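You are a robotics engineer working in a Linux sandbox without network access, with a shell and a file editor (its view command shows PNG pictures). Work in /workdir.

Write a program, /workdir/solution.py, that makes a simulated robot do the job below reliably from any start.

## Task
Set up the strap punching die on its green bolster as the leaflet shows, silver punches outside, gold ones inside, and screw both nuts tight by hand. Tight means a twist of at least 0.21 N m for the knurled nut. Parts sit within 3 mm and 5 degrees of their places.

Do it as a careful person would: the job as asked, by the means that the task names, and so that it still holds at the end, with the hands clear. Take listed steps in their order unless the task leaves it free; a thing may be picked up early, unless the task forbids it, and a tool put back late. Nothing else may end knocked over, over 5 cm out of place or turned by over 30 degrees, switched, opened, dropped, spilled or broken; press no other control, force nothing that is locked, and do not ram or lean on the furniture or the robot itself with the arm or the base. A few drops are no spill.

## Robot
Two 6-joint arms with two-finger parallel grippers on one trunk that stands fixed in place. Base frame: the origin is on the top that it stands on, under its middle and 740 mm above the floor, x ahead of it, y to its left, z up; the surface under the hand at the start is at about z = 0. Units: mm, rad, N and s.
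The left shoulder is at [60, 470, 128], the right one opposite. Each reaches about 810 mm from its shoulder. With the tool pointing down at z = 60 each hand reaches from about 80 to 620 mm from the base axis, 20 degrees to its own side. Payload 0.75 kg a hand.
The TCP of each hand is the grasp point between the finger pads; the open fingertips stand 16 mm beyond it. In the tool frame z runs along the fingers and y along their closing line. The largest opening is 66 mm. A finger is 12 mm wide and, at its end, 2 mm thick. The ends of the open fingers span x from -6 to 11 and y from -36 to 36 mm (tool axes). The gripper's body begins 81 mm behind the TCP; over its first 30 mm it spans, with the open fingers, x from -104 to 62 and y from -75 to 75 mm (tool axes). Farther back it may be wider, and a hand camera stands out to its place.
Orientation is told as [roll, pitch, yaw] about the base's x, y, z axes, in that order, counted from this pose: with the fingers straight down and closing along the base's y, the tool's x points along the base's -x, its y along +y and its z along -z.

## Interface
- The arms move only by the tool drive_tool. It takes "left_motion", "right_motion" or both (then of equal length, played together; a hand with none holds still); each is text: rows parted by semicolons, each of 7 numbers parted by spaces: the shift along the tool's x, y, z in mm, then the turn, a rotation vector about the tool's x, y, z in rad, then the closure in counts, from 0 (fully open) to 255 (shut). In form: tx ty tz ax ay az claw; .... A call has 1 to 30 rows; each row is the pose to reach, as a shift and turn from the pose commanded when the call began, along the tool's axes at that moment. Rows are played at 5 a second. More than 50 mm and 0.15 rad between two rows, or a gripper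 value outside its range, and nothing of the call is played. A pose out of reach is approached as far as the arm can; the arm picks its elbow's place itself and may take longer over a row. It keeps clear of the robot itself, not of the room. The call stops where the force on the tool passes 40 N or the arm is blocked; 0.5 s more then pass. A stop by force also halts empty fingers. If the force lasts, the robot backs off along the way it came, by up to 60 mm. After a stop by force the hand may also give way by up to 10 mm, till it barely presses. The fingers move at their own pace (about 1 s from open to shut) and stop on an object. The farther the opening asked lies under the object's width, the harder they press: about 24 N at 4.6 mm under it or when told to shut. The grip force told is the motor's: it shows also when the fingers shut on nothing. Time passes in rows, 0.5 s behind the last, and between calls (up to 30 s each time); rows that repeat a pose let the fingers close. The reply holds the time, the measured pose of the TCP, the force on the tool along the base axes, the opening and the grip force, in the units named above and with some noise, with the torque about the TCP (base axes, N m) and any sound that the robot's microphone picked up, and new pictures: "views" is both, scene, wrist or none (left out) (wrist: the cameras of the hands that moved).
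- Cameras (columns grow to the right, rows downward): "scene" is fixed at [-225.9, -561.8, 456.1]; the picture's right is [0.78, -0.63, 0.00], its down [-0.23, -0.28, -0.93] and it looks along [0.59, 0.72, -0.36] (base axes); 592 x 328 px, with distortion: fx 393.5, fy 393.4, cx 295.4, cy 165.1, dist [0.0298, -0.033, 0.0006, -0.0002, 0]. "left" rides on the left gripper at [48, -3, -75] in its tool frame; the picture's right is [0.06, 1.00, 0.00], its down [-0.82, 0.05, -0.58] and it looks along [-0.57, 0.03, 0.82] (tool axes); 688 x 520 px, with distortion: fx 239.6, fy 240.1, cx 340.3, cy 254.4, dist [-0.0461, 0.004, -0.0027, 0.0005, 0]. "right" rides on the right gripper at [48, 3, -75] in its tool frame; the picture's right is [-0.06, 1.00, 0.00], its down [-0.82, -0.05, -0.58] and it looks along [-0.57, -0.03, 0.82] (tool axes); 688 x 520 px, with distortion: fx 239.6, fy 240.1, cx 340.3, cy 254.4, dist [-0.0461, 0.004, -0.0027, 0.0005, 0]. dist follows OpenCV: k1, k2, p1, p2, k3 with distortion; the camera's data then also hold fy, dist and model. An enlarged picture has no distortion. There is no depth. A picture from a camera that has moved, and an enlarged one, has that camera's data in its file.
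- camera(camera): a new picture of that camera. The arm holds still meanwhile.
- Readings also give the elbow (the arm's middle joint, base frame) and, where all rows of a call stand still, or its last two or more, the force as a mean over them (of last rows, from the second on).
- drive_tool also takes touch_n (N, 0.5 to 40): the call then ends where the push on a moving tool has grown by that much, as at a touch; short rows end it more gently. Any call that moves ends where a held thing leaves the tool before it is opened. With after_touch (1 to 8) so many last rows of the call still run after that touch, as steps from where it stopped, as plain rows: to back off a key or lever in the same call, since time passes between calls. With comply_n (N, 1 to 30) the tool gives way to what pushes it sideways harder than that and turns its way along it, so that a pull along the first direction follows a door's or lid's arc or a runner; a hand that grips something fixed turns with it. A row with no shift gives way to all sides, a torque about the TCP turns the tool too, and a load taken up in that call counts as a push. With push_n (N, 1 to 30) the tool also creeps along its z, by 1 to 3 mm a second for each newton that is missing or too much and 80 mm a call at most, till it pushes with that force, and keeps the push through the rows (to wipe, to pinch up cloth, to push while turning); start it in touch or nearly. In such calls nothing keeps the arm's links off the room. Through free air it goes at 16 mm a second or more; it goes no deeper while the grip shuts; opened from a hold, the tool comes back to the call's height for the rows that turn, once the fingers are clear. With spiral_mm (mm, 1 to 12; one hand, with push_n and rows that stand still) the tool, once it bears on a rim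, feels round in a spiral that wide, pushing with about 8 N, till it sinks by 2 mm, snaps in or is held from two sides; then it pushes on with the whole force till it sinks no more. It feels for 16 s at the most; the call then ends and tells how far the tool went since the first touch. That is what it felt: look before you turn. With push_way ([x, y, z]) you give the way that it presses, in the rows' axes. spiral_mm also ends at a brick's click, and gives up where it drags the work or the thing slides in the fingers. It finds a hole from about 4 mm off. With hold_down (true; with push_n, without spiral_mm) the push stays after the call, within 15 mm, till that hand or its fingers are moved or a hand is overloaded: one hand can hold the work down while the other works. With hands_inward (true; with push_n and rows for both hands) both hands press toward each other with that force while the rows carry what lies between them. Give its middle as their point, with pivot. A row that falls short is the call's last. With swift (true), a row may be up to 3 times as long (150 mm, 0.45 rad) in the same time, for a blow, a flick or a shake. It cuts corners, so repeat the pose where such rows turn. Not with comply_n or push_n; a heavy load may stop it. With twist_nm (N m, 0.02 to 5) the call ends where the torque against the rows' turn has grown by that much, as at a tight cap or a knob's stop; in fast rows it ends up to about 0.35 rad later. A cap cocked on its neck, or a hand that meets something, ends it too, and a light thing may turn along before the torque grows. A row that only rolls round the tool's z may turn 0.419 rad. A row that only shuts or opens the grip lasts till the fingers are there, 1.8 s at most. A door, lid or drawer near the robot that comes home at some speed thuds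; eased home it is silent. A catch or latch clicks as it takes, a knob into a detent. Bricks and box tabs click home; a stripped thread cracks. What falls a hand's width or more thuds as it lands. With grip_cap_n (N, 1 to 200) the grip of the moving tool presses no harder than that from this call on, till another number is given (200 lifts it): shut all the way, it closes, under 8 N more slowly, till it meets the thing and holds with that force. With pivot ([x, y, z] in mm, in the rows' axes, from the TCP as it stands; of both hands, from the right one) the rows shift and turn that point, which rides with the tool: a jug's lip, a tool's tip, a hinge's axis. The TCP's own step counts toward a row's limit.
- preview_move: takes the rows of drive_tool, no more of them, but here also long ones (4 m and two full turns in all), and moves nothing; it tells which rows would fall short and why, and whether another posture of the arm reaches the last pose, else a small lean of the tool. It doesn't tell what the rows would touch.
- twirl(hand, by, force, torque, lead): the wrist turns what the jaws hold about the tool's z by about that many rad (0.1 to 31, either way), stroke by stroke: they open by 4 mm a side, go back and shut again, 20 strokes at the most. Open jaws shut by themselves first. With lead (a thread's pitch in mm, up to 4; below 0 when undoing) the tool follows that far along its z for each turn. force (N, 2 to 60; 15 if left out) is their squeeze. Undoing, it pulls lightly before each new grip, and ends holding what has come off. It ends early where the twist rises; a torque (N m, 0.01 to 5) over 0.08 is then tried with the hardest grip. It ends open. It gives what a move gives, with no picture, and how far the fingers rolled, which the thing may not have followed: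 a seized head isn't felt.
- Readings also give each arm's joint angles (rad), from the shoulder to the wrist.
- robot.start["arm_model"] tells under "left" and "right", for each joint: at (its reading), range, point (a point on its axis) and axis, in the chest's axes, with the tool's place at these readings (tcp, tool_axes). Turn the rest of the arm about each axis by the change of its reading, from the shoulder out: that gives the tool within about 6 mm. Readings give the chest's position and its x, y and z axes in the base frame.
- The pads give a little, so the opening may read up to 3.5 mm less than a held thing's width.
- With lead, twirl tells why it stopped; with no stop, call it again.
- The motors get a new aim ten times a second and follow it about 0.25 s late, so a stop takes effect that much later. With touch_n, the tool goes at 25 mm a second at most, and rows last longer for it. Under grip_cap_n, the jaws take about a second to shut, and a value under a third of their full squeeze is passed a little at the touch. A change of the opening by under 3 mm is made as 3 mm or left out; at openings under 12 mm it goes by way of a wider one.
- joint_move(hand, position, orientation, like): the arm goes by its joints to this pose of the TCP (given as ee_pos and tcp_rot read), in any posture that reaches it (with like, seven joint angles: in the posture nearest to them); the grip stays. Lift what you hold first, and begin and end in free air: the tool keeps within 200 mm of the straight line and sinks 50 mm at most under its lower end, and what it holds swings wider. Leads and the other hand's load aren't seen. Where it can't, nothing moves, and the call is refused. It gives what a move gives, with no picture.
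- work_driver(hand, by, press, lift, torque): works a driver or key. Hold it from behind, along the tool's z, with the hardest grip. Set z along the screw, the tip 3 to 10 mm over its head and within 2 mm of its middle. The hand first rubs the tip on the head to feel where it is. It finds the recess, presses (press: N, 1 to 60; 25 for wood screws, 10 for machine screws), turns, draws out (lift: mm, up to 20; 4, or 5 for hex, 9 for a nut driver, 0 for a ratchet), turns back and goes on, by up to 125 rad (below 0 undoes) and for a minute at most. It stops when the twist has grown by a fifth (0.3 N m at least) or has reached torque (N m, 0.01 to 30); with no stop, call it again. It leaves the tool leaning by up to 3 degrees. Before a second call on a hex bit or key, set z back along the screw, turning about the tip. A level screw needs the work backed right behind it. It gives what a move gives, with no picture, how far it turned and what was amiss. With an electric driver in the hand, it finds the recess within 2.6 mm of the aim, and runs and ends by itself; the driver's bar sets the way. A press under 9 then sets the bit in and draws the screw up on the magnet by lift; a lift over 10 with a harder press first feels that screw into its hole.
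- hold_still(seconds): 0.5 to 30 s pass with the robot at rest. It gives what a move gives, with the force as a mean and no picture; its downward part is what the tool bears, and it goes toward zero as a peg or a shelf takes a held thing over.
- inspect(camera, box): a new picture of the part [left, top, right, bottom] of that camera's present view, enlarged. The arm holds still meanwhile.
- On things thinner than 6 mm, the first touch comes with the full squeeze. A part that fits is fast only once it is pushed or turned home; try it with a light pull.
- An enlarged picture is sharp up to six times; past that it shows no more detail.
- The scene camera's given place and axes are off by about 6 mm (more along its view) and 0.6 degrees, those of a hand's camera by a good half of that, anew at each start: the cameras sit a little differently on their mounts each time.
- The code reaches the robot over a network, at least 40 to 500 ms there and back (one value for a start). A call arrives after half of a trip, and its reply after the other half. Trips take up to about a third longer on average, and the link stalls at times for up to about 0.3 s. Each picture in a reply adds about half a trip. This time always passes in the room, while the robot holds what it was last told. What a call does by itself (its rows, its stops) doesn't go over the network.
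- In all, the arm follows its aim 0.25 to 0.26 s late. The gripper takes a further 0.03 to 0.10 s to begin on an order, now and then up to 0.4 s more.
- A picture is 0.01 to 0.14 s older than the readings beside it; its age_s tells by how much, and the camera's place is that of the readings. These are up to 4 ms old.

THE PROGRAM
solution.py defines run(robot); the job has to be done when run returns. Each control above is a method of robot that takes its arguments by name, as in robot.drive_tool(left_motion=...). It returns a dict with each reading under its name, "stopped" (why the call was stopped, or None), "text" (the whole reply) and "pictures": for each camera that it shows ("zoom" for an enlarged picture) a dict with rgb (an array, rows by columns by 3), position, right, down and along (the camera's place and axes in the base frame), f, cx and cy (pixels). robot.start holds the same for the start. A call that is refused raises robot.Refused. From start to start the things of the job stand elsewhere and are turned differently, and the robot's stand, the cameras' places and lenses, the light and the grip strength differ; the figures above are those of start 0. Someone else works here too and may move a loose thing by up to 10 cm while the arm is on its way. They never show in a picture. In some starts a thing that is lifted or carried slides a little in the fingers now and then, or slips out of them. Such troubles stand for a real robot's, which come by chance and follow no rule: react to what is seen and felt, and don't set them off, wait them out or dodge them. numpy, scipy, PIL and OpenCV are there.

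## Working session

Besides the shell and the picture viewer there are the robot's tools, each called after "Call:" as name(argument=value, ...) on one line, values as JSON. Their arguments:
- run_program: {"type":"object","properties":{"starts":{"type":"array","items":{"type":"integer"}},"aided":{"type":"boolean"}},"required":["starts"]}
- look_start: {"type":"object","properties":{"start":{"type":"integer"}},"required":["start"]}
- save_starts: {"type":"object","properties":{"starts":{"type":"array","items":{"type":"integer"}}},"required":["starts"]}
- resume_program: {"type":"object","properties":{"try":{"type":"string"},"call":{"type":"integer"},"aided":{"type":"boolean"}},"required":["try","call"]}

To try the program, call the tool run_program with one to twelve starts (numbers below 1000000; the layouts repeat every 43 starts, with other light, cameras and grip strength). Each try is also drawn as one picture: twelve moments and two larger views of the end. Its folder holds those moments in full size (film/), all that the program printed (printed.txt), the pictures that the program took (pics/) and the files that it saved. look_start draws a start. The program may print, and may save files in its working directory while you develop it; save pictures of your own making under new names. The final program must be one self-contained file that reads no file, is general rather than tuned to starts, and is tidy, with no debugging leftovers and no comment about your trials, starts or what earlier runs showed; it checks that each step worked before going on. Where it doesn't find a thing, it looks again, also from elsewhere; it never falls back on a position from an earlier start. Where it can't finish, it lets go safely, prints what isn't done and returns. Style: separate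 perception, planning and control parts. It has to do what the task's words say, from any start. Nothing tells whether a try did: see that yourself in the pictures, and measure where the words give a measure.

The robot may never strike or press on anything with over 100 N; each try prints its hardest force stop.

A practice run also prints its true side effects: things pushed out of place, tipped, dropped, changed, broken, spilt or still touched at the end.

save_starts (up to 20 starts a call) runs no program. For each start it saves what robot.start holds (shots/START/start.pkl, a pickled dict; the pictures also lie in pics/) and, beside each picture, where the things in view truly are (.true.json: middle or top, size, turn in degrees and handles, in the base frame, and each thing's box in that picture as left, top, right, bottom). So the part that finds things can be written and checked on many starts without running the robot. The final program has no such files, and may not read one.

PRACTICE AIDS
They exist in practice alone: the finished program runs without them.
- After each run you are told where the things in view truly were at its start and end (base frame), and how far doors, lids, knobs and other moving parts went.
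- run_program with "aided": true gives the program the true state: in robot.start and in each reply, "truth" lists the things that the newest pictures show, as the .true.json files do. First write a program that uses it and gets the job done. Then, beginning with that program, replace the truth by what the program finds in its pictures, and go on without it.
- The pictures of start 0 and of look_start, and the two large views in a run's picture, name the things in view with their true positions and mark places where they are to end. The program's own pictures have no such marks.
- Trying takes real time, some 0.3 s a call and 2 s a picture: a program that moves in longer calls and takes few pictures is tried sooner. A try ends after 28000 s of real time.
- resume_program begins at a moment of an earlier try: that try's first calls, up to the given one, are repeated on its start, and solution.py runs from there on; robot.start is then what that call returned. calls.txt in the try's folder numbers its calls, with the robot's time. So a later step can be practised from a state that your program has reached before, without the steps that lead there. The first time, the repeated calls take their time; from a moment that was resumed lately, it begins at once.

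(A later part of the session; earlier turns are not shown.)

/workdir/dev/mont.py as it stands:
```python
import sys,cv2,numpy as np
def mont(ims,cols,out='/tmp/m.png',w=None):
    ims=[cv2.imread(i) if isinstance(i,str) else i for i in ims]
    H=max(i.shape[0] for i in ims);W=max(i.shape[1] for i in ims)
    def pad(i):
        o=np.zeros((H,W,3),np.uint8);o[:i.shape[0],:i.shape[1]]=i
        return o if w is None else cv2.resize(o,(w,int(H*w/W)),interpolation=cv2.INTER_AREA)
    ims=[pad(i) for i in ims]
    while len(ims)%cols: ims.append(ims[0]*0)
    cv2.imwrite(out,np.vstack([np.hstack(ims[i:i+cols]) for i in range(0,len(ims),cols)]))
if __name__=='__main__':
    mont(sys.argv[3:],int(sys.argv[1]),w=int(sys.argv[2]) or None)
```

Call:
run_program(starts=[101,123,126,127,128,62])

```text
start 101: the program ran to its end; ended at 1638 s after 735 calls; force stops 0; side effects: none; picture: runs/035_start101/film.png
truly, at the start (base frame, mm): cutting pad middle [156.0, 238.0, 6.0], turned 50.0 degrees; guide plate middle [334.0, 380.0, 6.0], turned -19.0 degrees; striker bar middle [426.0, 76.0, 5.0], turned 111.0 degrees; wide hole punch middle [423.0, -96.0, 34.0], turned -75.0 degrees; fine hole punch middle [434.0, -139.0, 34.0], turned -75.0 degrees; fine hole punch middle [375.0, -109.0, 34.0], turned -75.0 degrees; wide hole punch middle [397.0, -194.0, 34.0], turned -75.0 degrees; gauge peg middle [386.0, -151.0, 45.0], turned -75.0 degrees; spacer bush middle [246.0, 195.0, 8.0], turned -79.0 degrees; die spring middle [192.0, 417.0, 20.0], turned -97.0 degrees; gauge peg middle [445.0, -181.0, 45.0], turned -75.0 degrees; spacer bush middle [239.0, 34.0, 8.0], turned 117.0 degrees; die spring middle [362.0, 244.0, 20.0], turned -66.0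 degrees; knurled nut middle [125.0, 35.0, 8.0], turned 6.0 degrees; knurled nut middle [256.0, -203.0, 8.0], turned -67.0 degrees; punch stand middle [410.0, -145.0, 22.0], turned -75.0 degrees
truly, at the end (base frame, mm): cutting pad middle [315.0, 90.0, 24.0], turned 90.0 degrees; guide plate middle [315.0, 89.0, 44.0], turned -90.0 degrees; striker bar middle [315.0, 90.0, 95.0], turned 90.0 degrees; wide hole punch middle [315.0, 138.0, 59.0], turned -44.0 degrees; fine hole punch middle [315.0, 74.0, 59.0], turned -87.0 degrees; fine hole punch middle [315.0, 106.0, 59.0], turned -29.0 degrees; wide hole punch middle [316.0, 42.0, 59.0], turned -31.0 degrees; gauge peg middle [357.0, 130.0, 23.0], turned -180.0 degrees; spacer bush middle [315.0, 2.0, 30.0], turned -109.0 degrees; die spring middle [315.0, 1.0, 70.0], turned -6.0 degrees; gauge peg middle [357.0, 50.0, 23.0], turned -46.0 degrees; die spring middle [316.0, 178.0, 70.0], turned -52.0 degrees; knurled nut middle [315.0, 178.0, 107.0], turned 74.0 degrees; knurled nut middle [315.0, 2.0, 107.0], turned 40.0 degrees; slotted loop middle [260.0, -440.0, 24.0], turned 0.0 degrees; slotted loop middle [260.0, -380.0, 24.0], turned 1.0 degrees
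The die is set up and both nuts are tight.

start 123: the program ran to its end; ended at 1107 s after 609 calls; force stops 0; side effects: none; picture: runs/035_start123/film.png
truly, at the start (base frame, mm): cutting pad middle [191.0, 305.0, 6.0], turned -64.0 degrees; guide plate middle [429.0, 239.0, 6.0], turned 114.0 degrees; striker bar middle [188.0, -122.0, 5.0], turned 24.0 degrees; wide hole punch middle [422.0, 46.0, 34.0], turned -79.0 degrees; fine hole punch middle [431.0, 3.0, 34.0], turned -79.0 degrees; fine hole punch middle [373.0, 36.0, 34.0], turned -79.0 degrees; wide hole punch middle [391.0, -50.0, 34.0], turned -79.0 degrees; gauge peg middle [382.0, -7.0, 45.0], turned -79.0 degrees; spacer bush middle [294.0, 541.0, 8.0], turned -124.0 degrees; die spring middle [273.0, 388.0, 20.0], turned 118.0 degrees; gauge peg middle [440.0, -41.0, 45.0], turned -79.0 degrees; spacer bush middle [251.0, 163.0, 8.0], turned -77.0 degrees; die spring middle [355.0, 432.0, 20.0], turned 141.0 degrees; knurled nut middle [129.0, -1.0, 8.0], turned -78.0 degrees; slotted loop middle [260.0, -340.0, 24.0], turned 0.0 degrees; slotted loop middle [350.0, -340.0, 24.0], turned -2.0 degrees
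truly, at the end (base frame, mm): cutting pad middle [315.0, 190.0, 24.0], turned -90.0 degrees; guide plate middle [315.0, 190.0, 44.0], turned 90.0 degrees; striker bar middle [315.0, 190.0, 95.0], turned 90.0 degrees; wide hole punch middle [314.0, 238.0, 59.0], turned -124.0 degrees; fine hole punch middle [314.0, 206.0, 59.0], turned -120.0 degrees; fine hole punch middle [314.0, 174.0, 59.0], turned -89.0 degrees; wide hole punch middle [314.0, 142.0, 59.0], turned -88.0 degrees; gauge peg middle [357.0, 150.0, 23.0], turned -179.0 degrees; die spring middle [314.0, 278.0, 70.0], turned 88.0 degrees; gauge peg middle [357.0, 230.0, 23.0], turned -180.0 degrees; spacer bush middle [315.0, 102.0, 30.0], turned 36.0 degrees; die spring middle [315.0, 102.0, 70.0], turned 98.0 degrees; knurled nut middle [315.0, 102.0, 107.0], turned 33.0 degrees; knurled nut middle [315.0, 278.0, 107.0], turned -71.0 degrees; slotted loop middle [260.0, -340.0, 24.0], turned 0.0 degrees; slotted loop middle [350.0, -340.0, 24.0], turned -2.0 degrees
The die is set up and both nuts are tight.

start 126: the program ran to its end; ended at 1377 s after 642 calls; force stops 0; side effects: none; picture: runs/035_start126/film.png
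truly, at the start (base frame, mm): cutting pad middle [66.0, 126.0, 6.0], turned 64.0 degrees; guide plate middle [413.0, 122.0, 6.0], turned -84.0 degrees; striker bar middle [420.0, -265.0, 5.0], turned 85.0 degrees; wide hole punch middle [331.0, -205.0, 34.0], turned -94.0 degrees; fine hole punch middle [328.0, -249.0, 34.0], turned -94.0 degrees; fine hole punch middle [281.0, -202.0, 34.0], turned -94.0 degrees; wide hole punch middle [276.0, -290.0, 34.0], turned -94.0 degrees; gauge peg middle [278.0, -246.0, 45.0], turned -94.0 degrees; spacer bush middle [229.0, -49.0, 8.0], turned -4.0 degrees; die spring middle [477.0, 117.0, 20.0], turned 15.0 degrees; gauge peg middle [326.0, -293.0, 45.0], turned -94.0 degrees; spacer bush middle [317.0, 348.0, 8.0], turned -180.0 degrees; die spring middle [371.0, 319.0, 20.0], turned -144.0 degrees; knurled nut middle [110.0, -12.0, 8.0], turned 7.0 degrees; knurled nut middle [150.0, -121.0, 8.0], turned 108.0 degrees; punch stand middle [303.0, -247.0, 22.0], turned -94.0 degrees
truly, at the end (base frame, mm): cutting pad middle [315.0, -10.0, 24.0], turned -90.0 degrees; guide plate middle [315.0, -10.0, 44.0], turned -90.0 degrees; striker bar middle [315.0, -11.0, 95.0], turned 90.0 degrees; wide hole punch middle [316.0, -58.0, 59.0], turned -45.0 degrees; fine hole punch middle [315.0, -26.0, 59.0], turned -89.0 degrees; fine hole punch middle [315.0, 6.0, 59.0], turned -60.0 degrees; wide hole punch middle [316.0, 38.0, 59.0], turned -46.0 degrees; gauge peg middle [357.0, 30.0, 23.0], turned -135.0 degrees; spacer bush middle [315.0, -98.0, 30.0], turned -123.0 degrees; die spring middle [315.0, -99.0, 70.0], turned -10.0 degrees; gauge peg middle [357.0, -50.0, 23.0], turned -135.0 degrees; die spring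 middle [315.0, 78.0, 70.0], turned 172.0 degrees; knurled nut middle [315.0, 78.0, 107.0], turned -17.0 degrees; knurled nut middle [315.0, -98.0, 107.0], turned 105.0 degrees; slotted loop middle [260.0, -420.0, 24.0], turned -1.0 degrees; slotted loop middle [260.0, -480.0, 24.0], turned 1.0 degrees
The die is set up and both nuts are tight.

start 127: the program ran to its end; ended at 1204 s after 645 calls; force stops 0; side effects: none; picture: runs/035_start127/film.png
truly, at the start (base frame, mm): cutting pad middle [157.0, 27.0, 6.0], turned -176.0 degrees; guide plate middle [434.0, 151.0, 6.0], turned -89.0 degrees; striker bar middle [479.0, -113.0, 5.0], turned -90.0 degrees; wide hole punch middle [390.0, -181.0, 34.0], turned -70.0 degrees; fine hole punch middle [405.0, -223.0, 34.0], turned -70.0 degrees; fine hole punch middle [343.0, -198.0, 34.0], turned -70.0 degrees; wide hole punch middle [374.0, -281.0, 34.0], turned -70.0 degrees; gauge peg middle [358.0, -240.0, 45.0], turned -70.0 degrees; spacer bush middle [161.0, 204.0, 8.0], turned 65.0 degrees; die spring middle [307.0, 231.0, 20.0], turned 144.0 degrees; gauge peg middle [421.0, -264.0, 45.0], turned -70.0 degrees; spacer bush middle [233.0, 354.0, 8.0], turned -35.0 degrees; die spring middle [345.0, 142.0, 20.0], turned -151.0 degrees; knurled nut middle [239.0, -105.0, 8.0], turned 171.0 degrees; knurled nut middle [159.0, -286.0, 8.0], turned -57.0 degrees; punch stand middle [382.0, -231.0, 22.0], turned -70.0 degrees
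truly, at the end (base frame, mm): cutting pad middle [315.0, -10.0, 24.0], turned -90.0 degrees; guide plate middle [315.0, -11.0, 44.0], turned -90.0 degrees; striker bar middle [315.0, -11.0, 95.0], turned -90.0 degrees; wide hole punch middle [315.0, -59.0, 59.0], turned -45.0 degrees; fine hole punch middle [316.0, -26.0, 59.0], turned -88.0 degrees; fine hole punch middle [316.0, 5.0, 59.0], turned -30.0 degrees; wide hole punch middle [316.0, 38.0, 59.0], turned -30.0 degrees; gauge peg middle [357.0, 30.0, 23.0], turned -135.0 degrees; spacer bush middle [315.0, -98.0, 30.0], turned 51.0 degrees; die spring middle [315.0, 78.0, 70.0], turned 129.0 degrees; gauge peg middle [357.0, -50.0, 23.0], turned -135.0 degrees; spacer bush middle [315.0, 78.0, 30.0], turned -69.0 degrees; die spring middle [316.0, -98.0, 70.0], turned -127.0 degrees; knurled nut middle [315.0, 78.0, 107.0], turned -142.0 degrees; knurled nut middle [315.0, -98.0, 107.0], turned -48.0 degrees; slotted loop middle [260.0, -420.0, 24.0], turned -1.0 degrees
The die is set up and both nuts are tight.

start 128: the program ran to its end; ended at 1234 s after 594 calls; force stops 0; side effects: none; picture: runs/035_start128/film.png
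truly, at the start (base frame, mm): cutting pad middle [171.0, 18.0, 6.0], turned -31.0 degrees; guide plate middle [407.0, 349.0, 6.0], turned -154.0 degrees; striker bar middle [437.0, -136.0, 5.0], turned -88.0 degrees; wide hole punch middle [352.0, -134.0, 34.0], turned -86.0 degrees; fine hole punch middle [356.0, -178.0, 34.0], turned -86.0 degrees; fine hole punch middle [302.0, -138.0, 34.0], turned -86.0 degrees; wide hole punch middle [309.0, -226.0, 34.0], turned -86.0 degrees; gauge peg middle [306.0, -182.0, 45.0], turned -86.0 degrees; spacer bush middle [419.0, 254.0, 8.0], turned -81.0 degrees; die spring middle [136.0, 243.0, 20.0], turned 92.0 degrees; gauge peg middle [359.0, -222.0, 45.0], turned -86.0 degrees; spacer bush middle [245.0, -85.0, 8.0], turned -157.0 degrees; die spring middle [221.0, 157.0, 20.0], turned -53.0 degrees; knurled nut middle [135.0, -113.0, 8.0], turned -34.0 degrees; knurled nut middle [177.0, -177.0, 8.0], turned 67.0 degrees; punch stand middle [331.0, -180.0, 22.0], turned -86.0 degrees
truly, at the end (base frame, mm): cutting pad middle [315.0, 39.0, 24.0], turned -90.0 degrees; guide plate middle [407.0, 349.0, 6.0], turned -154.0 degrees; striker bar middle [437.0, -136.0, 5.0], turned -88.0 degrees; wide hole punch middle [352.0, -135.0, 34.0], turned -86.0 degrees; fine hole punch middle [356.0, -178.0, 34.0], turned -85.0 degrees; fine hole punch middle [302.0, -138.0, 34.0], turned -86.0 degrees; wide hole punch middle [309.0, -226.0, 34.0], turned -85.0 degrees; gauge peg middle [357.0, 0.0, 23.0], turned 60.0 degrees; spacer bush middle [315.0, 128.0, 30.0], turned -144.0 degrees; die spring middle [136.0, 243.0, 20.0], turned 92.0 degrees; gauge peg middle [357.0, 80.0, 23.0], turned -108.0 degrees; spacer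 bush middle [311.0, -50.0, 113.0], turned -121.0 degrees; die spring middle [221.0, 157.0, 20.0], turned -53.0 degrees; knurled nut middle [135.0, -113.0, 8.0], turned -34.0 degrees; knurled nut middle [177.0, -177.0, 8.0], turned 67.0 degrees; slotted loop middle [260.0, -430.0, 24.0], turned 1.0 degrees
Setback: the right arm did not arrive: stopped in row 6 (right hand): the held thing left the tool; the commanded pose is now the measured one
Setback: the spacer bush is not where it was
Setback: the right arm did not arrive: stopped in row 10 (right hand): the held thing left the tool; the commanded pose is now the measured one
Setback: no spacer bush was found
Setback: no spacer bush was found
Setback: no spacer bush was found
Setback: no spacer bush was found
Setback: no spacer bush was found
Setback: no spacer bush was found
Stopped: the spacer bush could not be fitted. Not done: spacer bush, guide plate, gold punch, gold punch, silver punch, silver punch, die spring, die spring, striker bar, knurled nut, knurled nut.

start 62: the program ran to its end; ended at 1254 s after 668 calls; force stops 0; side effects: none; picture: runs/035_start62/film.png
truly, at the start (base frame, mm): cutting pad middle [92.0, 150.0, 6.0], turned -92.0 degrees; guide plate middle [406.0, 21.0, 6.0], turned -81.0 degrees; striker bar middle [424.0, -220.0, 5.0], turned -75.0 degrees; wide hole punch middle [299.0, -221.0, 34.0], turned -73.0 degrees; fine hole punch middle [312.0, -264.0, 34.0], turned -73.0 degrees; fine hole punch middle [252.0, -236.0, 34.0], turned -73.0 degrees; wide hole punch middle [278.0, -320.0, 34.0], turned -73.0 degrees; gauge peg middle [265.0, -278.0, 45.0], turned -73.0 degrees; spacer bush middle [273.0, 202.0, 8.0], turned -132.0 degrees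; die spring middle [78.0, -11.0, 20.0], turned -113.0 degrees; gauge peg middle [325.0, -306.0, 45.0], turned -73.0 degrees; spacer bush middle [237.0, -118.0, 8.0], turned -88.0 degrees; die spring middle [172.0, -57.0, 20.0], turned 150.0 degrees; knurled nut middle [181.0, -242.0, 8.0], turned -39.0 degrees; knurled nut middle [95.0, -198.0, 8.0], turned 53.0 degrees; slotted loop middle [350.0, -470.0, 24.0], turned 1.0 degrees
truly, at the end (base frame, mm): cutting pad middle [315.0, -61.0, 24.0], turned 90.0 degrees; guide plate middle [315.0, -61.0, 44.0], turned 90.0 degrees; striker bar middle [315.0, -61.0, 95.0], turned -90.0 degrees; wide hole punch middle [314.0, -108.0, 59.0], turned -31.0 degrees; fine hole punch middle [315.0, -76.0, 59.0], turned -60.0 degrees; fine hole punch middle [315.0, -44.0, 59.0], turned -60.0 degrees; wide hole punch middle [315.0, -12.0, 59.0], turned -30.0 degrees; gauge peg middle [357.0, -20.0, 23.0], turned 30.0 degrees; die spring middle [315.0, -147.0, 70.0], turned -158.0 degrees; gauge peg middle [357.0, -100.0, 23.0], turned -135.0 degrees; spacer bush middle [315.0, -149.0, 30.0], turned -175.0 degrees; die spring middle [315.0, 29.0, 70.0], turned 151.0 degrees; knurled nut middle [315.0, 28.0, 107.0], turned -14.0 degrees; knurled nut middle [315.0, -148.0, 107.0], turned 12.0 degrees; slotted loop middle [260.0, -470.0, 24.0], turned -1.0 degrees; slotted loop middle [260.0, -530.0, 24.0], turned 1.0 degrees
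The die is set up and both nuts are tight.
```

View /workdir/runs/035_start128/film.png

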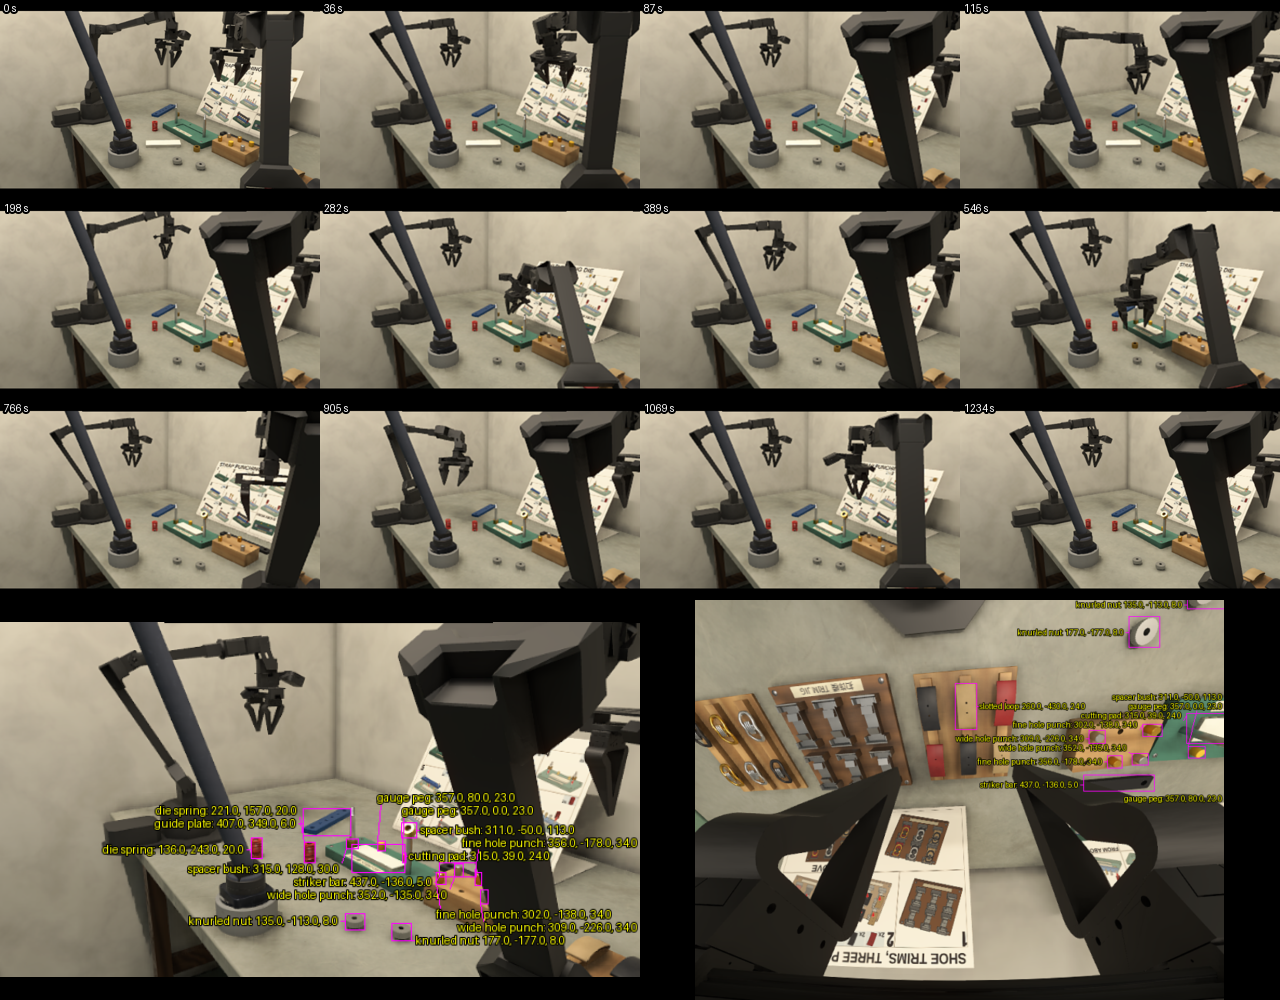

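```bash
cd /workdir && head -c 600 runs/035_start128/calls.txt; echo; grep -n "left the tool" runs/035_start128/calls.txt | cut -c1-300; awk '{print $0}' runs/035_start128/calls.txt | cut -c1-140 | sed -n 150,330p
```

```text
1 0.8 s joint_move
2 4.5 s drive_tool
3 5.5 s joint_move
4 9.8 s drive_tool
5 11.6 s drive_tool
6 11.7 s camera
7 13.9 s drive_tool
8 14.1 s camera
9 17.1 s drive_tool
10 17.3 s camera
11 19.5 s drive_tool
12 19.6 s camera
13 21.9 s drive_tool
14 22.0 s camera
15 24.2 s drive_tool
16 24.4 s camera
17 28.5 s drive_tool
18 30.2 s drive_tool
19 30.4 s camera
20 32.6 s drive_tool
21 32.8 s camera
22 35.7 s drive_tool
23 35.9 s camera
24 37.9 s drive_tool
25 38.1 s camera
26 40.3 s drive_tool
27 40.5 s camera
28 42.7 s drive_tool
29 42.9 s camera
30 57.9 s drive_tool
31 58.1 s camera
32 62.9 s driv
150 314.0 s drive_tool
151 317.7 s drive_tool
152 321.4 s drive_tool
153 321.6 s camera
154 321.9 s inspect
155 323.7 s drive_tool
156 323.9 s camera
157 324.2 s inspect
158 327.9 s drive_tool
159 329.4 s drive_tool
160 332.1 s drive_tool
161 333.8 s drive_tool
162 334.0 s camera
163 334.3 s inspect
164 339.3 s drive_tool
165 341.2 s drive_tool
166 345.9 s drive_tool
167 348.2 s drive_tool
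168 348.4 s camera
169 350.0 s drive_tool
170 353.7 s drive_tool
171 353.9 s camera
172 355.5 s drive_tool
173 355.7 s camera
174 357.5 s drive_tool
175 359.7 s drive_tool
176 361.2 s drive_tool
177 364.1 s drive_tool
178 365.1 s joint_move
179 369.8 s drive_tool
180 370.9 s drive_tool
181 371.1 s camera
182 373.3 s drive_tool
183 373.5 s camera
184 376.5 s drive_tool
185 376.7 s camera
186 378.7 s drive_tool
187 378.9 s camera
188 381.1 s drive_tool
189 381.3 s camera
190 383.5 s drive_tool
191 383.7 s camera
192 387.7 s drive_tool
193 389.4 s drive_tool
194 389.5 s camera
195 391.8 s drive_tool
196 391.9 s camera
197 394.9 s drive_tool
198 395.1 s camera
199 397.3 s drive_tool
200 397.4 s camera
201 399.6 s drive_tool
202 399.9 s camera
203 402.1 s drive_tool
204 402.2 s camera
205 418.2 s drive_tool
206 422.9 s drive_tool
207 423.1 s camera
208 423.4 s inspect
209 428.2 s drive_tool
210 429.5 s drive_tool
211 429.7 s camera
212 430.0 s inspect
213 435.0 s drive_tool
214 439.7 s drive_tool
215 440.6 s drive_tool
216 440.8 s camera
217 441.0 s inspect
218 446.6 s drive_tool
219 446.9 s camera
220 448.4 s drive_tool
221 452.1 s drive_tool
222 452.3 s camera
223 454.4 s drive_tool
224 457.3 s drive_tool
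225 458.2 s joint_move
226 462.5 s drive_tool
227 462.7 s camera
228 465.1 s drive_tool
229 465.3 s camera
230 468.3 s drive_tool
231 468.6 s camera
232 470.8 s drive_tool
233 470.9 s camera
234 473.2 s drive_tool
235 473.4 s camera
236 475.6 s drive_tool
237 475.7 s camera
238 480.5 s drive_tool
239 483.4 s drive_tool
240 483.6 s camera
241 486.0 s drive_tool
242 486.2 s camera
243 489.2 s drive_tool
244 489.4 s camera
245 491.4 s drive_tool
246 491.6 s camera
247 493.7 s drive_tool
248 493.9 s camera
249 496.1 s drive_tool
250 496.3 s camera
251 513.7 s drive_tool
252 518.4 s drive_tool
253 519.9 s drive_tool
254 520.1 s camera
255 520.4 s inspect
256 525.3 s drive_tool
257 526.6 s drive_tool
258 526.7 s camera
259 527.0 s inspect
260 531.8 s drive_tool
261 536.5 s drive_tool
262 537.4 s drive_tool
263 537.5 s camera
264 537.9 s inspect
265 544.5 s drive_tool
266 546.4 s drive_tool
267 546.6 s camera
268 548.2 s drive_tool
269 551.9 s drive_tool
270 552.1 s camera
271 553.7 s drive_tool
272 553.9 s camera
273 555.7 s drive_tool
274 557.6 s drive_tool
275 557.8 s camera
276 558.1 s inspect
277 561.6 s drive_tool
278 563.1 s drive_tool
279 565.2 s drive_tool
280 566.1 s joint_move
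281 570.9 s drive_tool
282 573.4 s drive_tool
283 573.5 s camera
284 575.9 s drive_tool
285 576.1 s camera
286 579.1 s drive_tool
287 579.3 s camera
288 581.3 s drive_tool
289 581.5 s camera
290 583.7 s drive_tool
291 583.8 s camera
292 586.0 s drive_tool
293 586.2 s camera
294 589.8 s drive_tool
295 592.5 s drive_tool
296 592.7 s camera
297 595.2 s drive_tool
298 595.5 s camera
299 598.5 s drive_tool
300 598.6 s camera
301 600.6 s drive_tool
302 600.8 s camera
303 603.0 s drive_tool
304 603.2 s camera
305 605.4 s drive_tool
306 605.6 s camera
307 621.5 s drive_tool
308 626.2 s drive_tool
309 627.1 s drive_tool
310 627.3 s camera
311 627.5 s inspect
312 632.4 s drive_tool
313 633.7 s drive_tool
314 633.9 s camera
315 634.3 s inspect
316 639.1 s drive_tool
317 643.8 s drive_tool
318 644.7 s drive_tool
319 644.9 s camera
320 645.3 s inspect
321 654.8 s drive_tool
322 655.9 s drive_tool
323 656.7 s joint_move
324 661.5 s drive_tool
325 662.3 s drive_tool
326 662.5 s camera
327 664.7 s drive_tool
328 664.9 s camera
329 667.9 s drive_tool
330 668.0 s camera
```

```bash
cd /workdir && ls runs/035_start128/pics | grep -E '^(26[0-9]|27[0-9]|30[0-9]|31[0-9]|32[0-9]|33[0-9])_.*png' | tr '\n' ' '; ls runs/035_start128/pics | wc -l; ls runs/035_start128/pics | head -8; cat dev/dv.py | head -80; cat dev/harness.py; cat dev/res100.py
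```

```text
263_right.png 266_right.png 268_right.png 270_right.png 272_right.png 274_right.png 277_left.png 279_left.png 302_right.png 303_zoom.png 307_right.png 310_right.png 312_right.png 315_right.png 316_zoom.png 323_right.png 326_right.png 328_right.png 330_right.png 332_right.png 334_right.png 337_left.png 339_left.png 490
000_left.json
000_left.png
000_right.json
000_right.png
000_scene.json
000_scene.png
008_left.json
008_left.png
import sys,glob,pickle,time
sys.path.insert(0,'/workdir/dev')
for _f in sorted(glob.glob('/workdir/src/*.py')): exec(compile(open(_f).read(),_f,'exec'))
from mont import mont
np.set_printoptions(precision=2,suppress=True,linewidth=190)
def rtool(r,h): return pose(Rotation.from_euler('xyz',r[h+'_tcp_rot']).as_matrix()@TOOL_DOWN,r[h+'_ee_pos'])
def kins(s): return {h:Kinematics(s['arm_model'][h],s['chest position']) for h in HANDS}
def mkview(r,h,K,pic=None): T=rtool(r,h);return View(pic or r['pictures'][h],h,K[h].inverse(T),T,r[h+'_grip_width'])
def logviews(path):
    log=pickle.load(open(path,'rb'));K=kins(log[0][2]);last=dict(log[0][2]);vs=[];tr={}
    for n,k,r in log:
        last.update(r)
        for t in r.get('truth',[]):
            if not any(norm(np.array(t['centre'])-o['centre'])<5 for o in tr.setdefault(t['name'],[])): tr[t['name']].append(t)
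        for c,p in r.get('pictures',{}).items():
            h=k.get('camera') if c=='zoom' else c
            if h in HANDS: vs.append(mkview(last,h,K,p))
    return vs,K,tr
def dots(v,P,im=None,k=2,col=(0,0,255),r=1.0):
    if im is None: im=cv2.resize(v.rgb[...,::-1],None,fx=k,fy=k,interpolation=cv2.INTER_CUBIC)
    for u in v.project(P):
        if abs(u).max()<3000: cv2.circle(im,tuple(int(a) for a in ((u+.5)*k-.5)*16),int(r*14),col,-1,cv2.LINE_AA,4)
    return im
def show(v,things,im=None,k=2,col=(0,0,255),others=()):
    eye=v.camera[:3,3]
    for t in things:
        P=apply(t.pose,kind_edges(t.kind,apply(inv(t.pose),eye)).points);P=P[v.shows(P)];P=P[in_sight(P,eye,list(things)+list(others))];im=dots(v,P,im,k,col)
    return im
def loadcal(d):
    vs,K,tr=logviews(d+'/log.pkl');c=pickle.load(open(d+'/cal.pkl','rb'));C=Calibration(K);C.values=c['values'];[setattr(v,'tint',c['tints'][v.hand]) for v in vs];return [C.correct(v) for v in vs],C,c['tints'],tr
PAL=dict(table=(120,120,120),white=(255,255,255),black=(90,0,90),green=(0,200,0),blue=(255,0,0),red=(0,0,255),wood=(0,80,150),gold=(0,255,255))
def classim(c):
    im=np.zeros(c.maps['red'].shape+(3,))
    for k,col in PAL.items(): m=c.maps[k][...,None]/255;im=im*(1-m)+m*col
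    return im.astype(np.uint8)
KINDS={k.name:k for k in(BOLSTER,STAND,PAD,PLATE,BAR,BUSH,SPRING,NUT,PEG,GOLD_PUNCH,SILVER_PUNCH)}
def ldbg(p):
    d=pickle.load(open(p,'rb'))
    def mv(x): v=View.__new__(View);v.__dict__.update(x);return v
    T=lambda l:[Thing(KINDS[n],q) for n,q in l]
    if 'views' in d: return [mv(x) for x in d['views']],T(d['all']),d
    return mv(d['view']),T(d['things']),T(d['others']),T(d['all']),d['k']
import zlib,glob,pickle,time,traceback,os
np.set_printoptions(precision=2,suppress=True,linewidth=200)
DEV=dict(n=0,job=None,clock=0,truth={})
def _dots(v,things,others):
    k=2;im=cv2.resize(np.ascontiguousarray(v.rgb[...,::-1]).astype(np.uint8),None,fx=k,fy=k,interpolation=cv2.INTER_CUBIC);eye=v.camera[:3,3]
    for t in things:
        P=apply(t.pose,kind_edges(t.kind,apply(inv(t.pose),eye)).points);P=P[v.shows(P)]
        if len(P): P=P[in_sight(P,eye,list(things)+[o for o in others if norm(o.position-t.position)>6 or o.kind is not t.kind])]
        for u in v.project(P): cv2.circle(im,tuple(int(a) for a in ((u+.5)*k-.5)*16),12,(255,0,255),-1,cv2.LINE_AA,4)
    return im
def _vd(v): return {a:b for a,b in v.__dict__.items() if a!='colours'}
def _td(ts): return [(t.kind.name,t.pose.copy()) for t in ts]
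def trace(tag,view=None,things=(),others=(),views=None,**k):
    DEV['n']+=1;n=DEV['n']
    f=lambda x:'%.2f'%x if isinstance(x,float) else str(x)
    with open('trace.txt','a') as o: o.write('%d c%d t%.0f %s '%(n,DEV.get('calls',0),DEV['clock'],tag)+' '.join(a+'='+f(b) for a,b in k.items())+'\n')
    if view is not None:
        pickle.dump(dict(view=_vd(view),things=_td(things),others=_td(others),all=_td(DEV['job'].scene.things),k=k),open('dbg_%03d_%s.pkl'%(n,tag),'wb'))
    if views is not None: pickle.dump(dict(views=[_vd(v) for v in views],all=_td(DEV['job'].scene.things),values=DEV['job'].scout.calibration.values,bg=DEV['job'].scene.background),open('dbg_%03d_%s.pkl'%(n,tag),'wb'))
    if tag=='plan':
        j=DEV['job'];sc=j.scene;st=dict(things=_td(sc.things),bg=sc.background,fx=sc.fixtures,values=j.scout.calibration.values,working=j.hands.working.hand,seats=[sc.things.index(s.part) if s.part in sc.things else None for s in sc.seats],arms={h:{a:getattr(x,a) for a in('claw','tint','bias','command','aim')} for h,x in j.hands.arms.items()},start={a:b for a,b in DEV['start'].items() if a!='pictures'})
        open('state_%d.pkl'%DEV.get('calls',0),'wb').write(zlib.compress(pickle.dumps(st),1))
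class Spy:
    def __init__(s,r): s.r=r;s.start=r.start;s.Refused=r.Refused
    def __getattr__(s,n):
        def f(**k):
            DEV['calls']=DEV.get('calls',0)+1
            r=getattr(s.r,n)(**k);DEV['clock']=r.get('clock',DEV['clock'])
            with open('replies.txt','a') as o: o.write('== %d %s %s\n%s\n'%(DEV['calls'],n,{a:(b if len(str(b))<80 else '..') for a,b in k.items()},r['text'][:1500]))
            return r
        return f
KINDS={k.name:k for k in(BOLSTER,STAND,PAD,PLATE,BAR,BUSH,SPRING,NUT,PEG,GOLD_PUNCH,SILVER_PUNCH)}
def _mv(x): v=View.__new__(View);v.__dict__.update(x);return v
def restore(robot,path,first=None):
    st=pickle.loads(zlib.decompress(open(path,'rb').read()));spy=Spy(robot);spy.start=DEV['start']={**st['start'],**robot.start,'arm_model':st['start']['arm_model']};j=DEV['job']=Job(spy);DEV['calls']=int(path.split('_')[-1][:-4]);sc=j.scene
    sc.things=[Thing(KINDS[n],p) for n,p in st['things']];sc.bolster.pose=sc.things[0].pose;sc.things[0]=sc.bolster;sc.background=st['bg'];sc.fixtures=st['fx'];j.scout.calibration.values=st['values'];j.hands.working=j.hands.arms[st['working']]
    for s,i in zip(sc.seats,st['seats']): s.part=None if i is None else sc.things[i]
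    for h,x in j.hands.arms.items(): x.__dict__.update(st['arms'][h])
    j.scout.first_views=[_mv(x) for x in pickle.load(open(sorted(glob.glob((first or os.path.dirname(path))+'/dbg_*_survey.pkl'))[0],'rb'))['views']]
    return j
def run(robot):
    t0=time.time()
    try:
        if RESUME: restore(robot,RESUME).assemble()
        else: DEV['start']=robot.start;DEV['job']=Job(Spy(robot));DEV['job'].run()
    except Exception as e: print(repr(e) if isinstance(e,Setback) else traceback.format_exc()[-500:])
    import resource;print('real %.0f s, cpu %.0f s, %d MB'%(time.time()-t0,time.process_time(),resource.getrusage(0).ru_maxrss/1024))
RESUME=None
Job.MOST_SETBACKS=5
RESUME='/workdir/runs/032_start100/state_581.pkl'
_drive=Arm.drive;ONCE=[1]
def drive(s,rows,**k):
    r=_drive(s,rows,**k)
    if ONCE and s.tool[2,3]<60: ONCE.pop();r=dict(r,text=r['text']+' out of reach');print('faked at',s.tool[:3,3],s.tool[:3,0])
    return r
Arm.drive=drive
_grasp=Handler.grasp
def grasp(s,part,stance): print('grasp',stance.hand,stance.tool[:3,3],stance.tool[:3,0],round(stance.cost,2));return _grasp(s,part,stance)
Handler.grasp=grasp
```

```bash
cd /workdir && cat dev/mont.py; ls runs/035_start128/pics | grep png | sed -n '95,175p' | tr '\n' ' '; ls runs/035_start128/film; ls runs/035_start128
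```

```text
import sys,cv2,numpy as np
def mont(ims,cols,out='/tmp/m.png',w=None):
    ims=[cv2.imread(i) if isinstance(i,str) else i for i in ims]
    H=max(i.shape[0] for i in ims);W=max(i.shape[1] for i in ims)
    def pad(i):
        o=np.zeros((H,W,3),np.uint8);o[:i.shape[0],:i.shape[1]]=i
        return o if w is None else cv2.resize(o,(w,int(H*w/W)),interpolation=cv2.INTER_AREA)
    ims=[pad(i) for i in ims]
    while len(ims)%cols: ims.append(ims[0]*0)
    cv2.imwrite(out,np.vstack([np.hstack(ims[i:i+cols]) for i in range(0,len(ims),cols)]))
if __name__=='__main__':
    mont(sys.argv[3:],int(sys.argv[1]),w=int(sys.argv[2]) or None)
277_left.png 279_left.png 281_left.png 284_left.png 286_left.png 288_left.png 293_right.png 294_zoom.png 297_right.png 298_zoom.png 302_right.png 303_zoom.png 307_right.png 310_right.png 312_right.png 315_right.png 316_zoom.png 323_right.png 326_right.png 328_right.png 330_right.png 332_right.png 334_right.png 337_left.png 339_left.png 341_left.png 343_left.png 345_left.png 347_left.png 352_right.png 353_zoom.png 356_right.png 357_zoom.png 361_right.png 362_zoom.png 369_right.png 371_right.png 373_right.png 375_right.png 377_right.png 379_right.png 382_left.png 384_left.png 386_left.png 388_left.png 391_left.png 393_left.png 397_right.png 398_zoom.png 401_right.png 402_zoom.png 407_right.png 408_zoom.png 411_right.png 412_zoom.png 415_right.png 416_zoom.png 421_right.png 424_right.png 426_right.png 428_right.png 430_right.png 432_right.png 435_left.png 437_left.png 439_left.png 441_left.png 443_left.png 445_left.png 450_right.png 451_zoom.png 454_right.png 455_zoom.png 459_right.png 460_zoom.png 464_left.png 465_zoom.png 469_left.png 470_zoom.png 474_left.png 475_zoom.png 00_0s.png
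01_36s.png
02_87s.png
03_115s.png
04_198s.png
05_282s.png
06_389s.png
07_546s.png
08_766s.png
09_905s.png
10_1069s.png
11_1234s.png
calls.txt
film
film.png
pics
printed.txt
solution.py
```

```bash
cd /workdir && ls runs/035_start128/pics | grep png | sed -n '75,96p' | tr '\n' ' '; rm -f /tmp/m.png; P=runs/035_start128/pics; python3 dev/mont.py 4 480 $P/294_zoom.png $P/298_zoom.png $P/303_zoom.png $P/315_right.png $P/316_zoom.png $P/353_zoom.png $P/357_zoom.png $P/362_zoom.png $P/398_zoom.png $P/402_zoom.png $P/408_zoom.png $P/412_zoom.png
```

```text
228_left.png 230_left.png 232_left.png 234_left.png 236_left.png 238_left.png 242_right.png 243_zoom.png 246_right.png 247_zoom.png 252_right.png 253_zoom.png 255_right.png 258_right.png 263_right.png 266_right.png 268_right.png 270_right.png 272_right.png 274_right.png 277_left.png 279_left.png 
```

View /tmp/m.png

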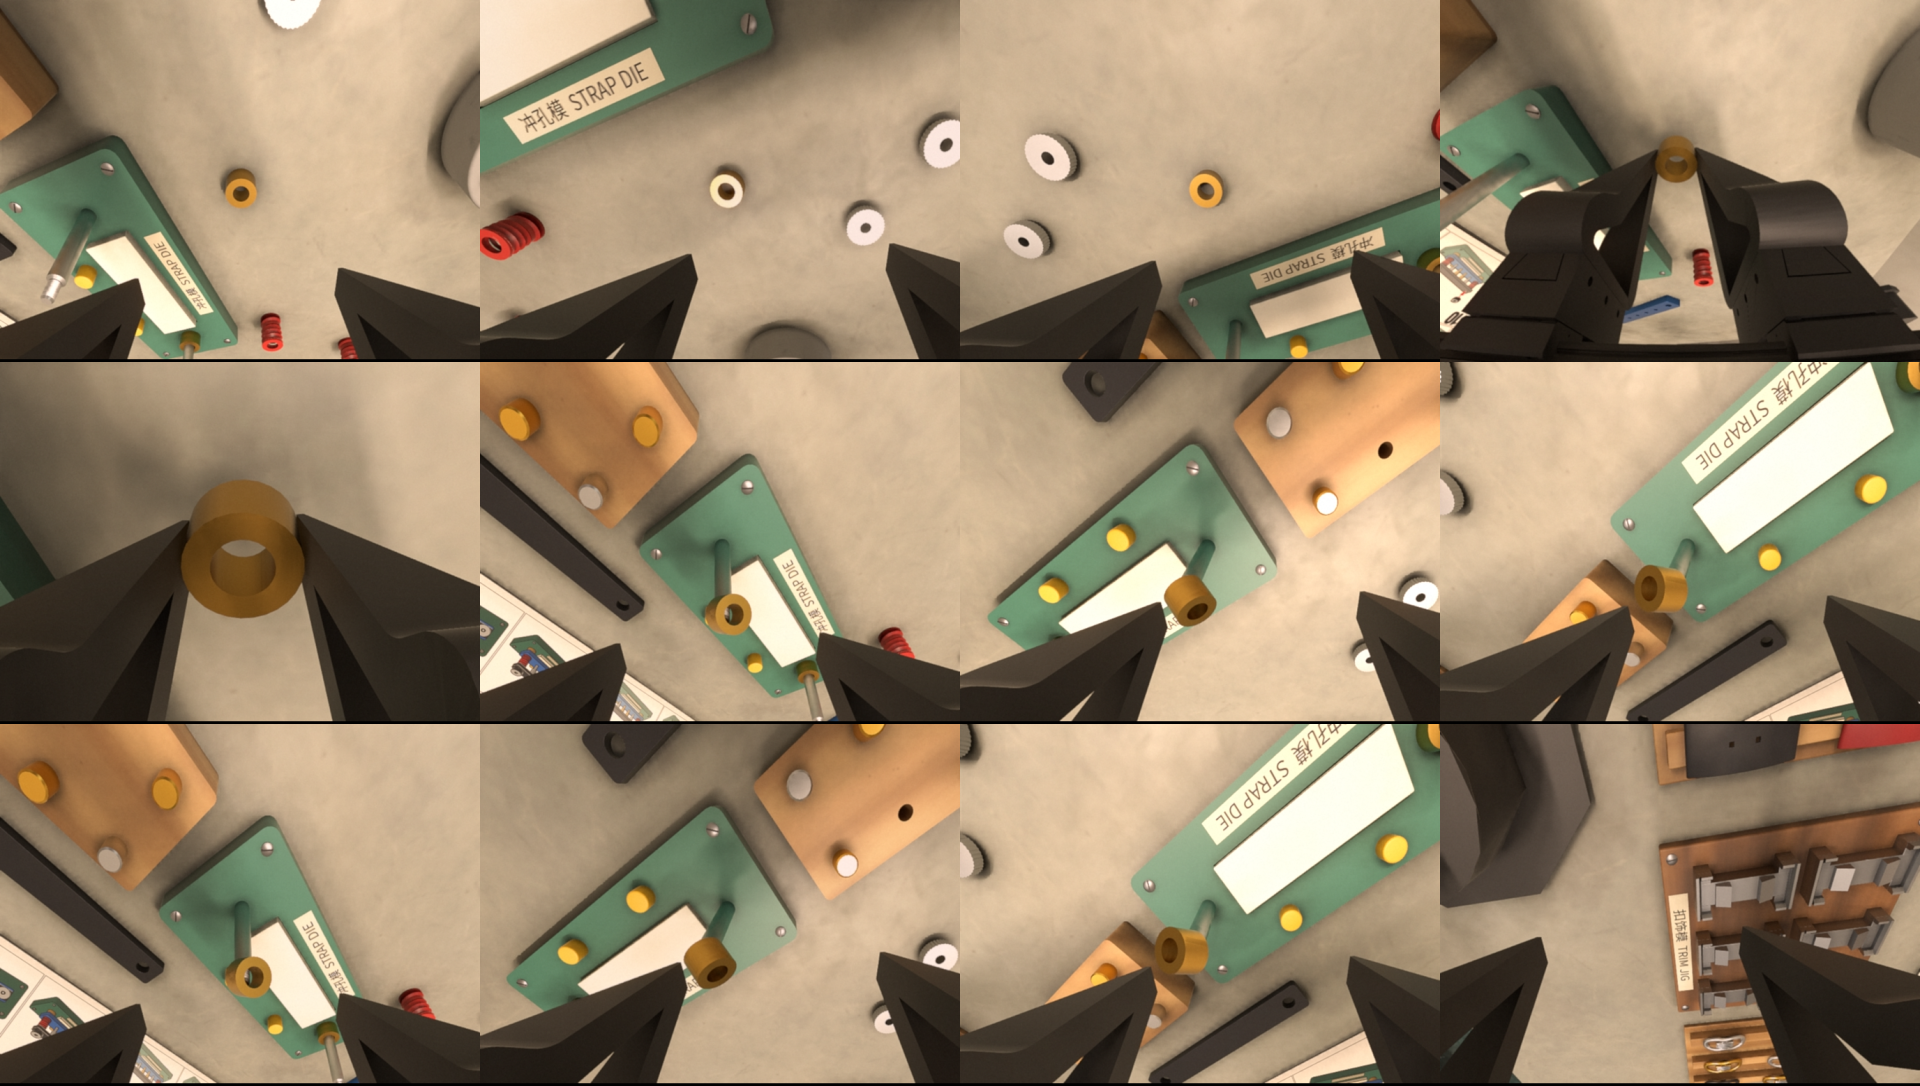

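```bash
cd /workdir && ls runs | tr '\n' ' ' | fold -w 200; echo; for d in runs/*_start*; do n=$(grep -cE "left the tool|slipped out" $d/printed.txt 2>/dev/null); if [ "${n:-0}" -gt 0 ]; then echo "$d slips=$n :: $(grep -E 'left the tool|slipped out' $d/printed.txt | grep -oE 'row [0-9]+|the [a-z ]+ has slipped' | tr '\n' ',') :: $(grep -E '^(The die|Stopped)' $d/printed.txt | cut -c1-70)"; fi; done; ls dev
```

```text
003_start0 004_start0 005_start0 006_start1 006_start12 006_start18 006_start9 007_start14 007_start15 007_start2 007_start37 007_start7 007_start8 009_start2 011_start2 014_start1 014_start18 014_sta
rt4 014_start5 014_start7 015_start0 015_start1 015_start3 015_start4 015_start5 015_start7 016_start2 016_start6 016_start8 016_start9 017_start0 017_start2 017_start6 017_start7 017_start8 017_start
9 018_start16 018_start17 018_start19 018_start20 018_start21 018_start22 019_start23 019_start24 019_start26 019_start27 019_start38 019_start39 020_start24 020_start25 020_start28 020_start29 020_st
art30 020_start31 021_start24 022_start32 022_start33 022_start34 022_start35 022_start36 022_start48 023_start48 024_start48 025_start53 025_start54 025_start55 025_start56 025_start57 025_start58 02
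6_start54 027_start40 027_start41 027_start42 027_start59 027_start60 027_start61 028_start80 028_start83 028_start84 028_start85 028_start96 028_start97 029_start80 030_start80 031_start80 031_start8
4 032_start100 032_start47 032_start80 032_start81 032_start98 032_start99 033_start100 034_start100 035_start101 035_start123 035_start126 035_start127 035_start128 035_start62 
runs/014_start7 slips=1 :: row 6, :: 
runs/015_start1 slips=1 :: row 6, :: 
runs/015_start7 slips=1 :: row 5, :: 
runs/016_start6 slips=1 :: row 6, :: 
runs/017_start6 slips=1 :: row 8, :: The die is set up and both nuts are tight.
runs/017_start8 slips=1 :: row 6, :: The die is set up and both nuts are tight.
runs/018_start20 slips=2 :: row 7,row 6, :: The die is set up and both nuts are tight.
runs/019_start23 slips=1 :: row 7, :: The die is set up and both nuts are tight.
runs/019_start27 slips=1 :: row 6, :: The die is set up and both nuts are tight.
runs/020_start24 slips=1 :: row 3, :: Stopped: the cutting pad could not be fitted. Not done: cutting pad, g
runs/022_start32 slips=1 :: row 5, :: The die is set up and both nuts are tight.
runs/022_start48 slips=1 :: row 9, :: Stopped: the knurled nut could not be fitted. Not done: knurled nut.
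runs/028_start80 slips=2 :: row 6,row 7, :: Stopped: the striker bar could not be fitted. Not done: striker bar, k
runs/028_start85 slips=1 :: row 6, :: The die is set up and both nuts are tight.
runs/032_start81 slips=2 :: row 6,row 20, :: The die is set up and both nuts are tight.
runs/032_start98 slips=1 :: row 6, :: The die is set up and both nuts are tight.
runs/035_start128 slips=2 :: row 6,row 10, :: Stopped: the spacer bush could not be fitted. Not done: spacer bush, g
an1.py
an2.py
an3.py
b1.py
ba1.py
ba2.py
ba3.py
ba4.py
bolsters.pkl
build.py
cal.py
diag80.py
dims.py
drop1.py
drop2.py
drop3.py
dv.py
e1.py
e2.py
e3.py
e4.py
e5.py
e6.py
e7.py
e8.py
ed.py
explib.py
f1.py
f2.py
f3.py
final.py
harness.py
kin.py
lay.py
mont.py
rep.py
res100.py
res24.py
res48.py
res54.py
sag.py
sh.py
st1.py
sum.py
survey_only.py
t1.py
t10.py
t11.py
t12.py
t13.py
t14.py
t15.py
t16.py
t17.py
t18.py
t19.py
t2.py
t20.py
t21.py
t22.py
t23.py
t24.py
t25.py
t26.py
t27.py
t3.py
t30.py
t31.py
t32.py
t4.py
t5.py
t6.py
t7.py
t8.py
t9.py
top.py
tw.py
u1.py
u2.py
u3.py
x1.py
```

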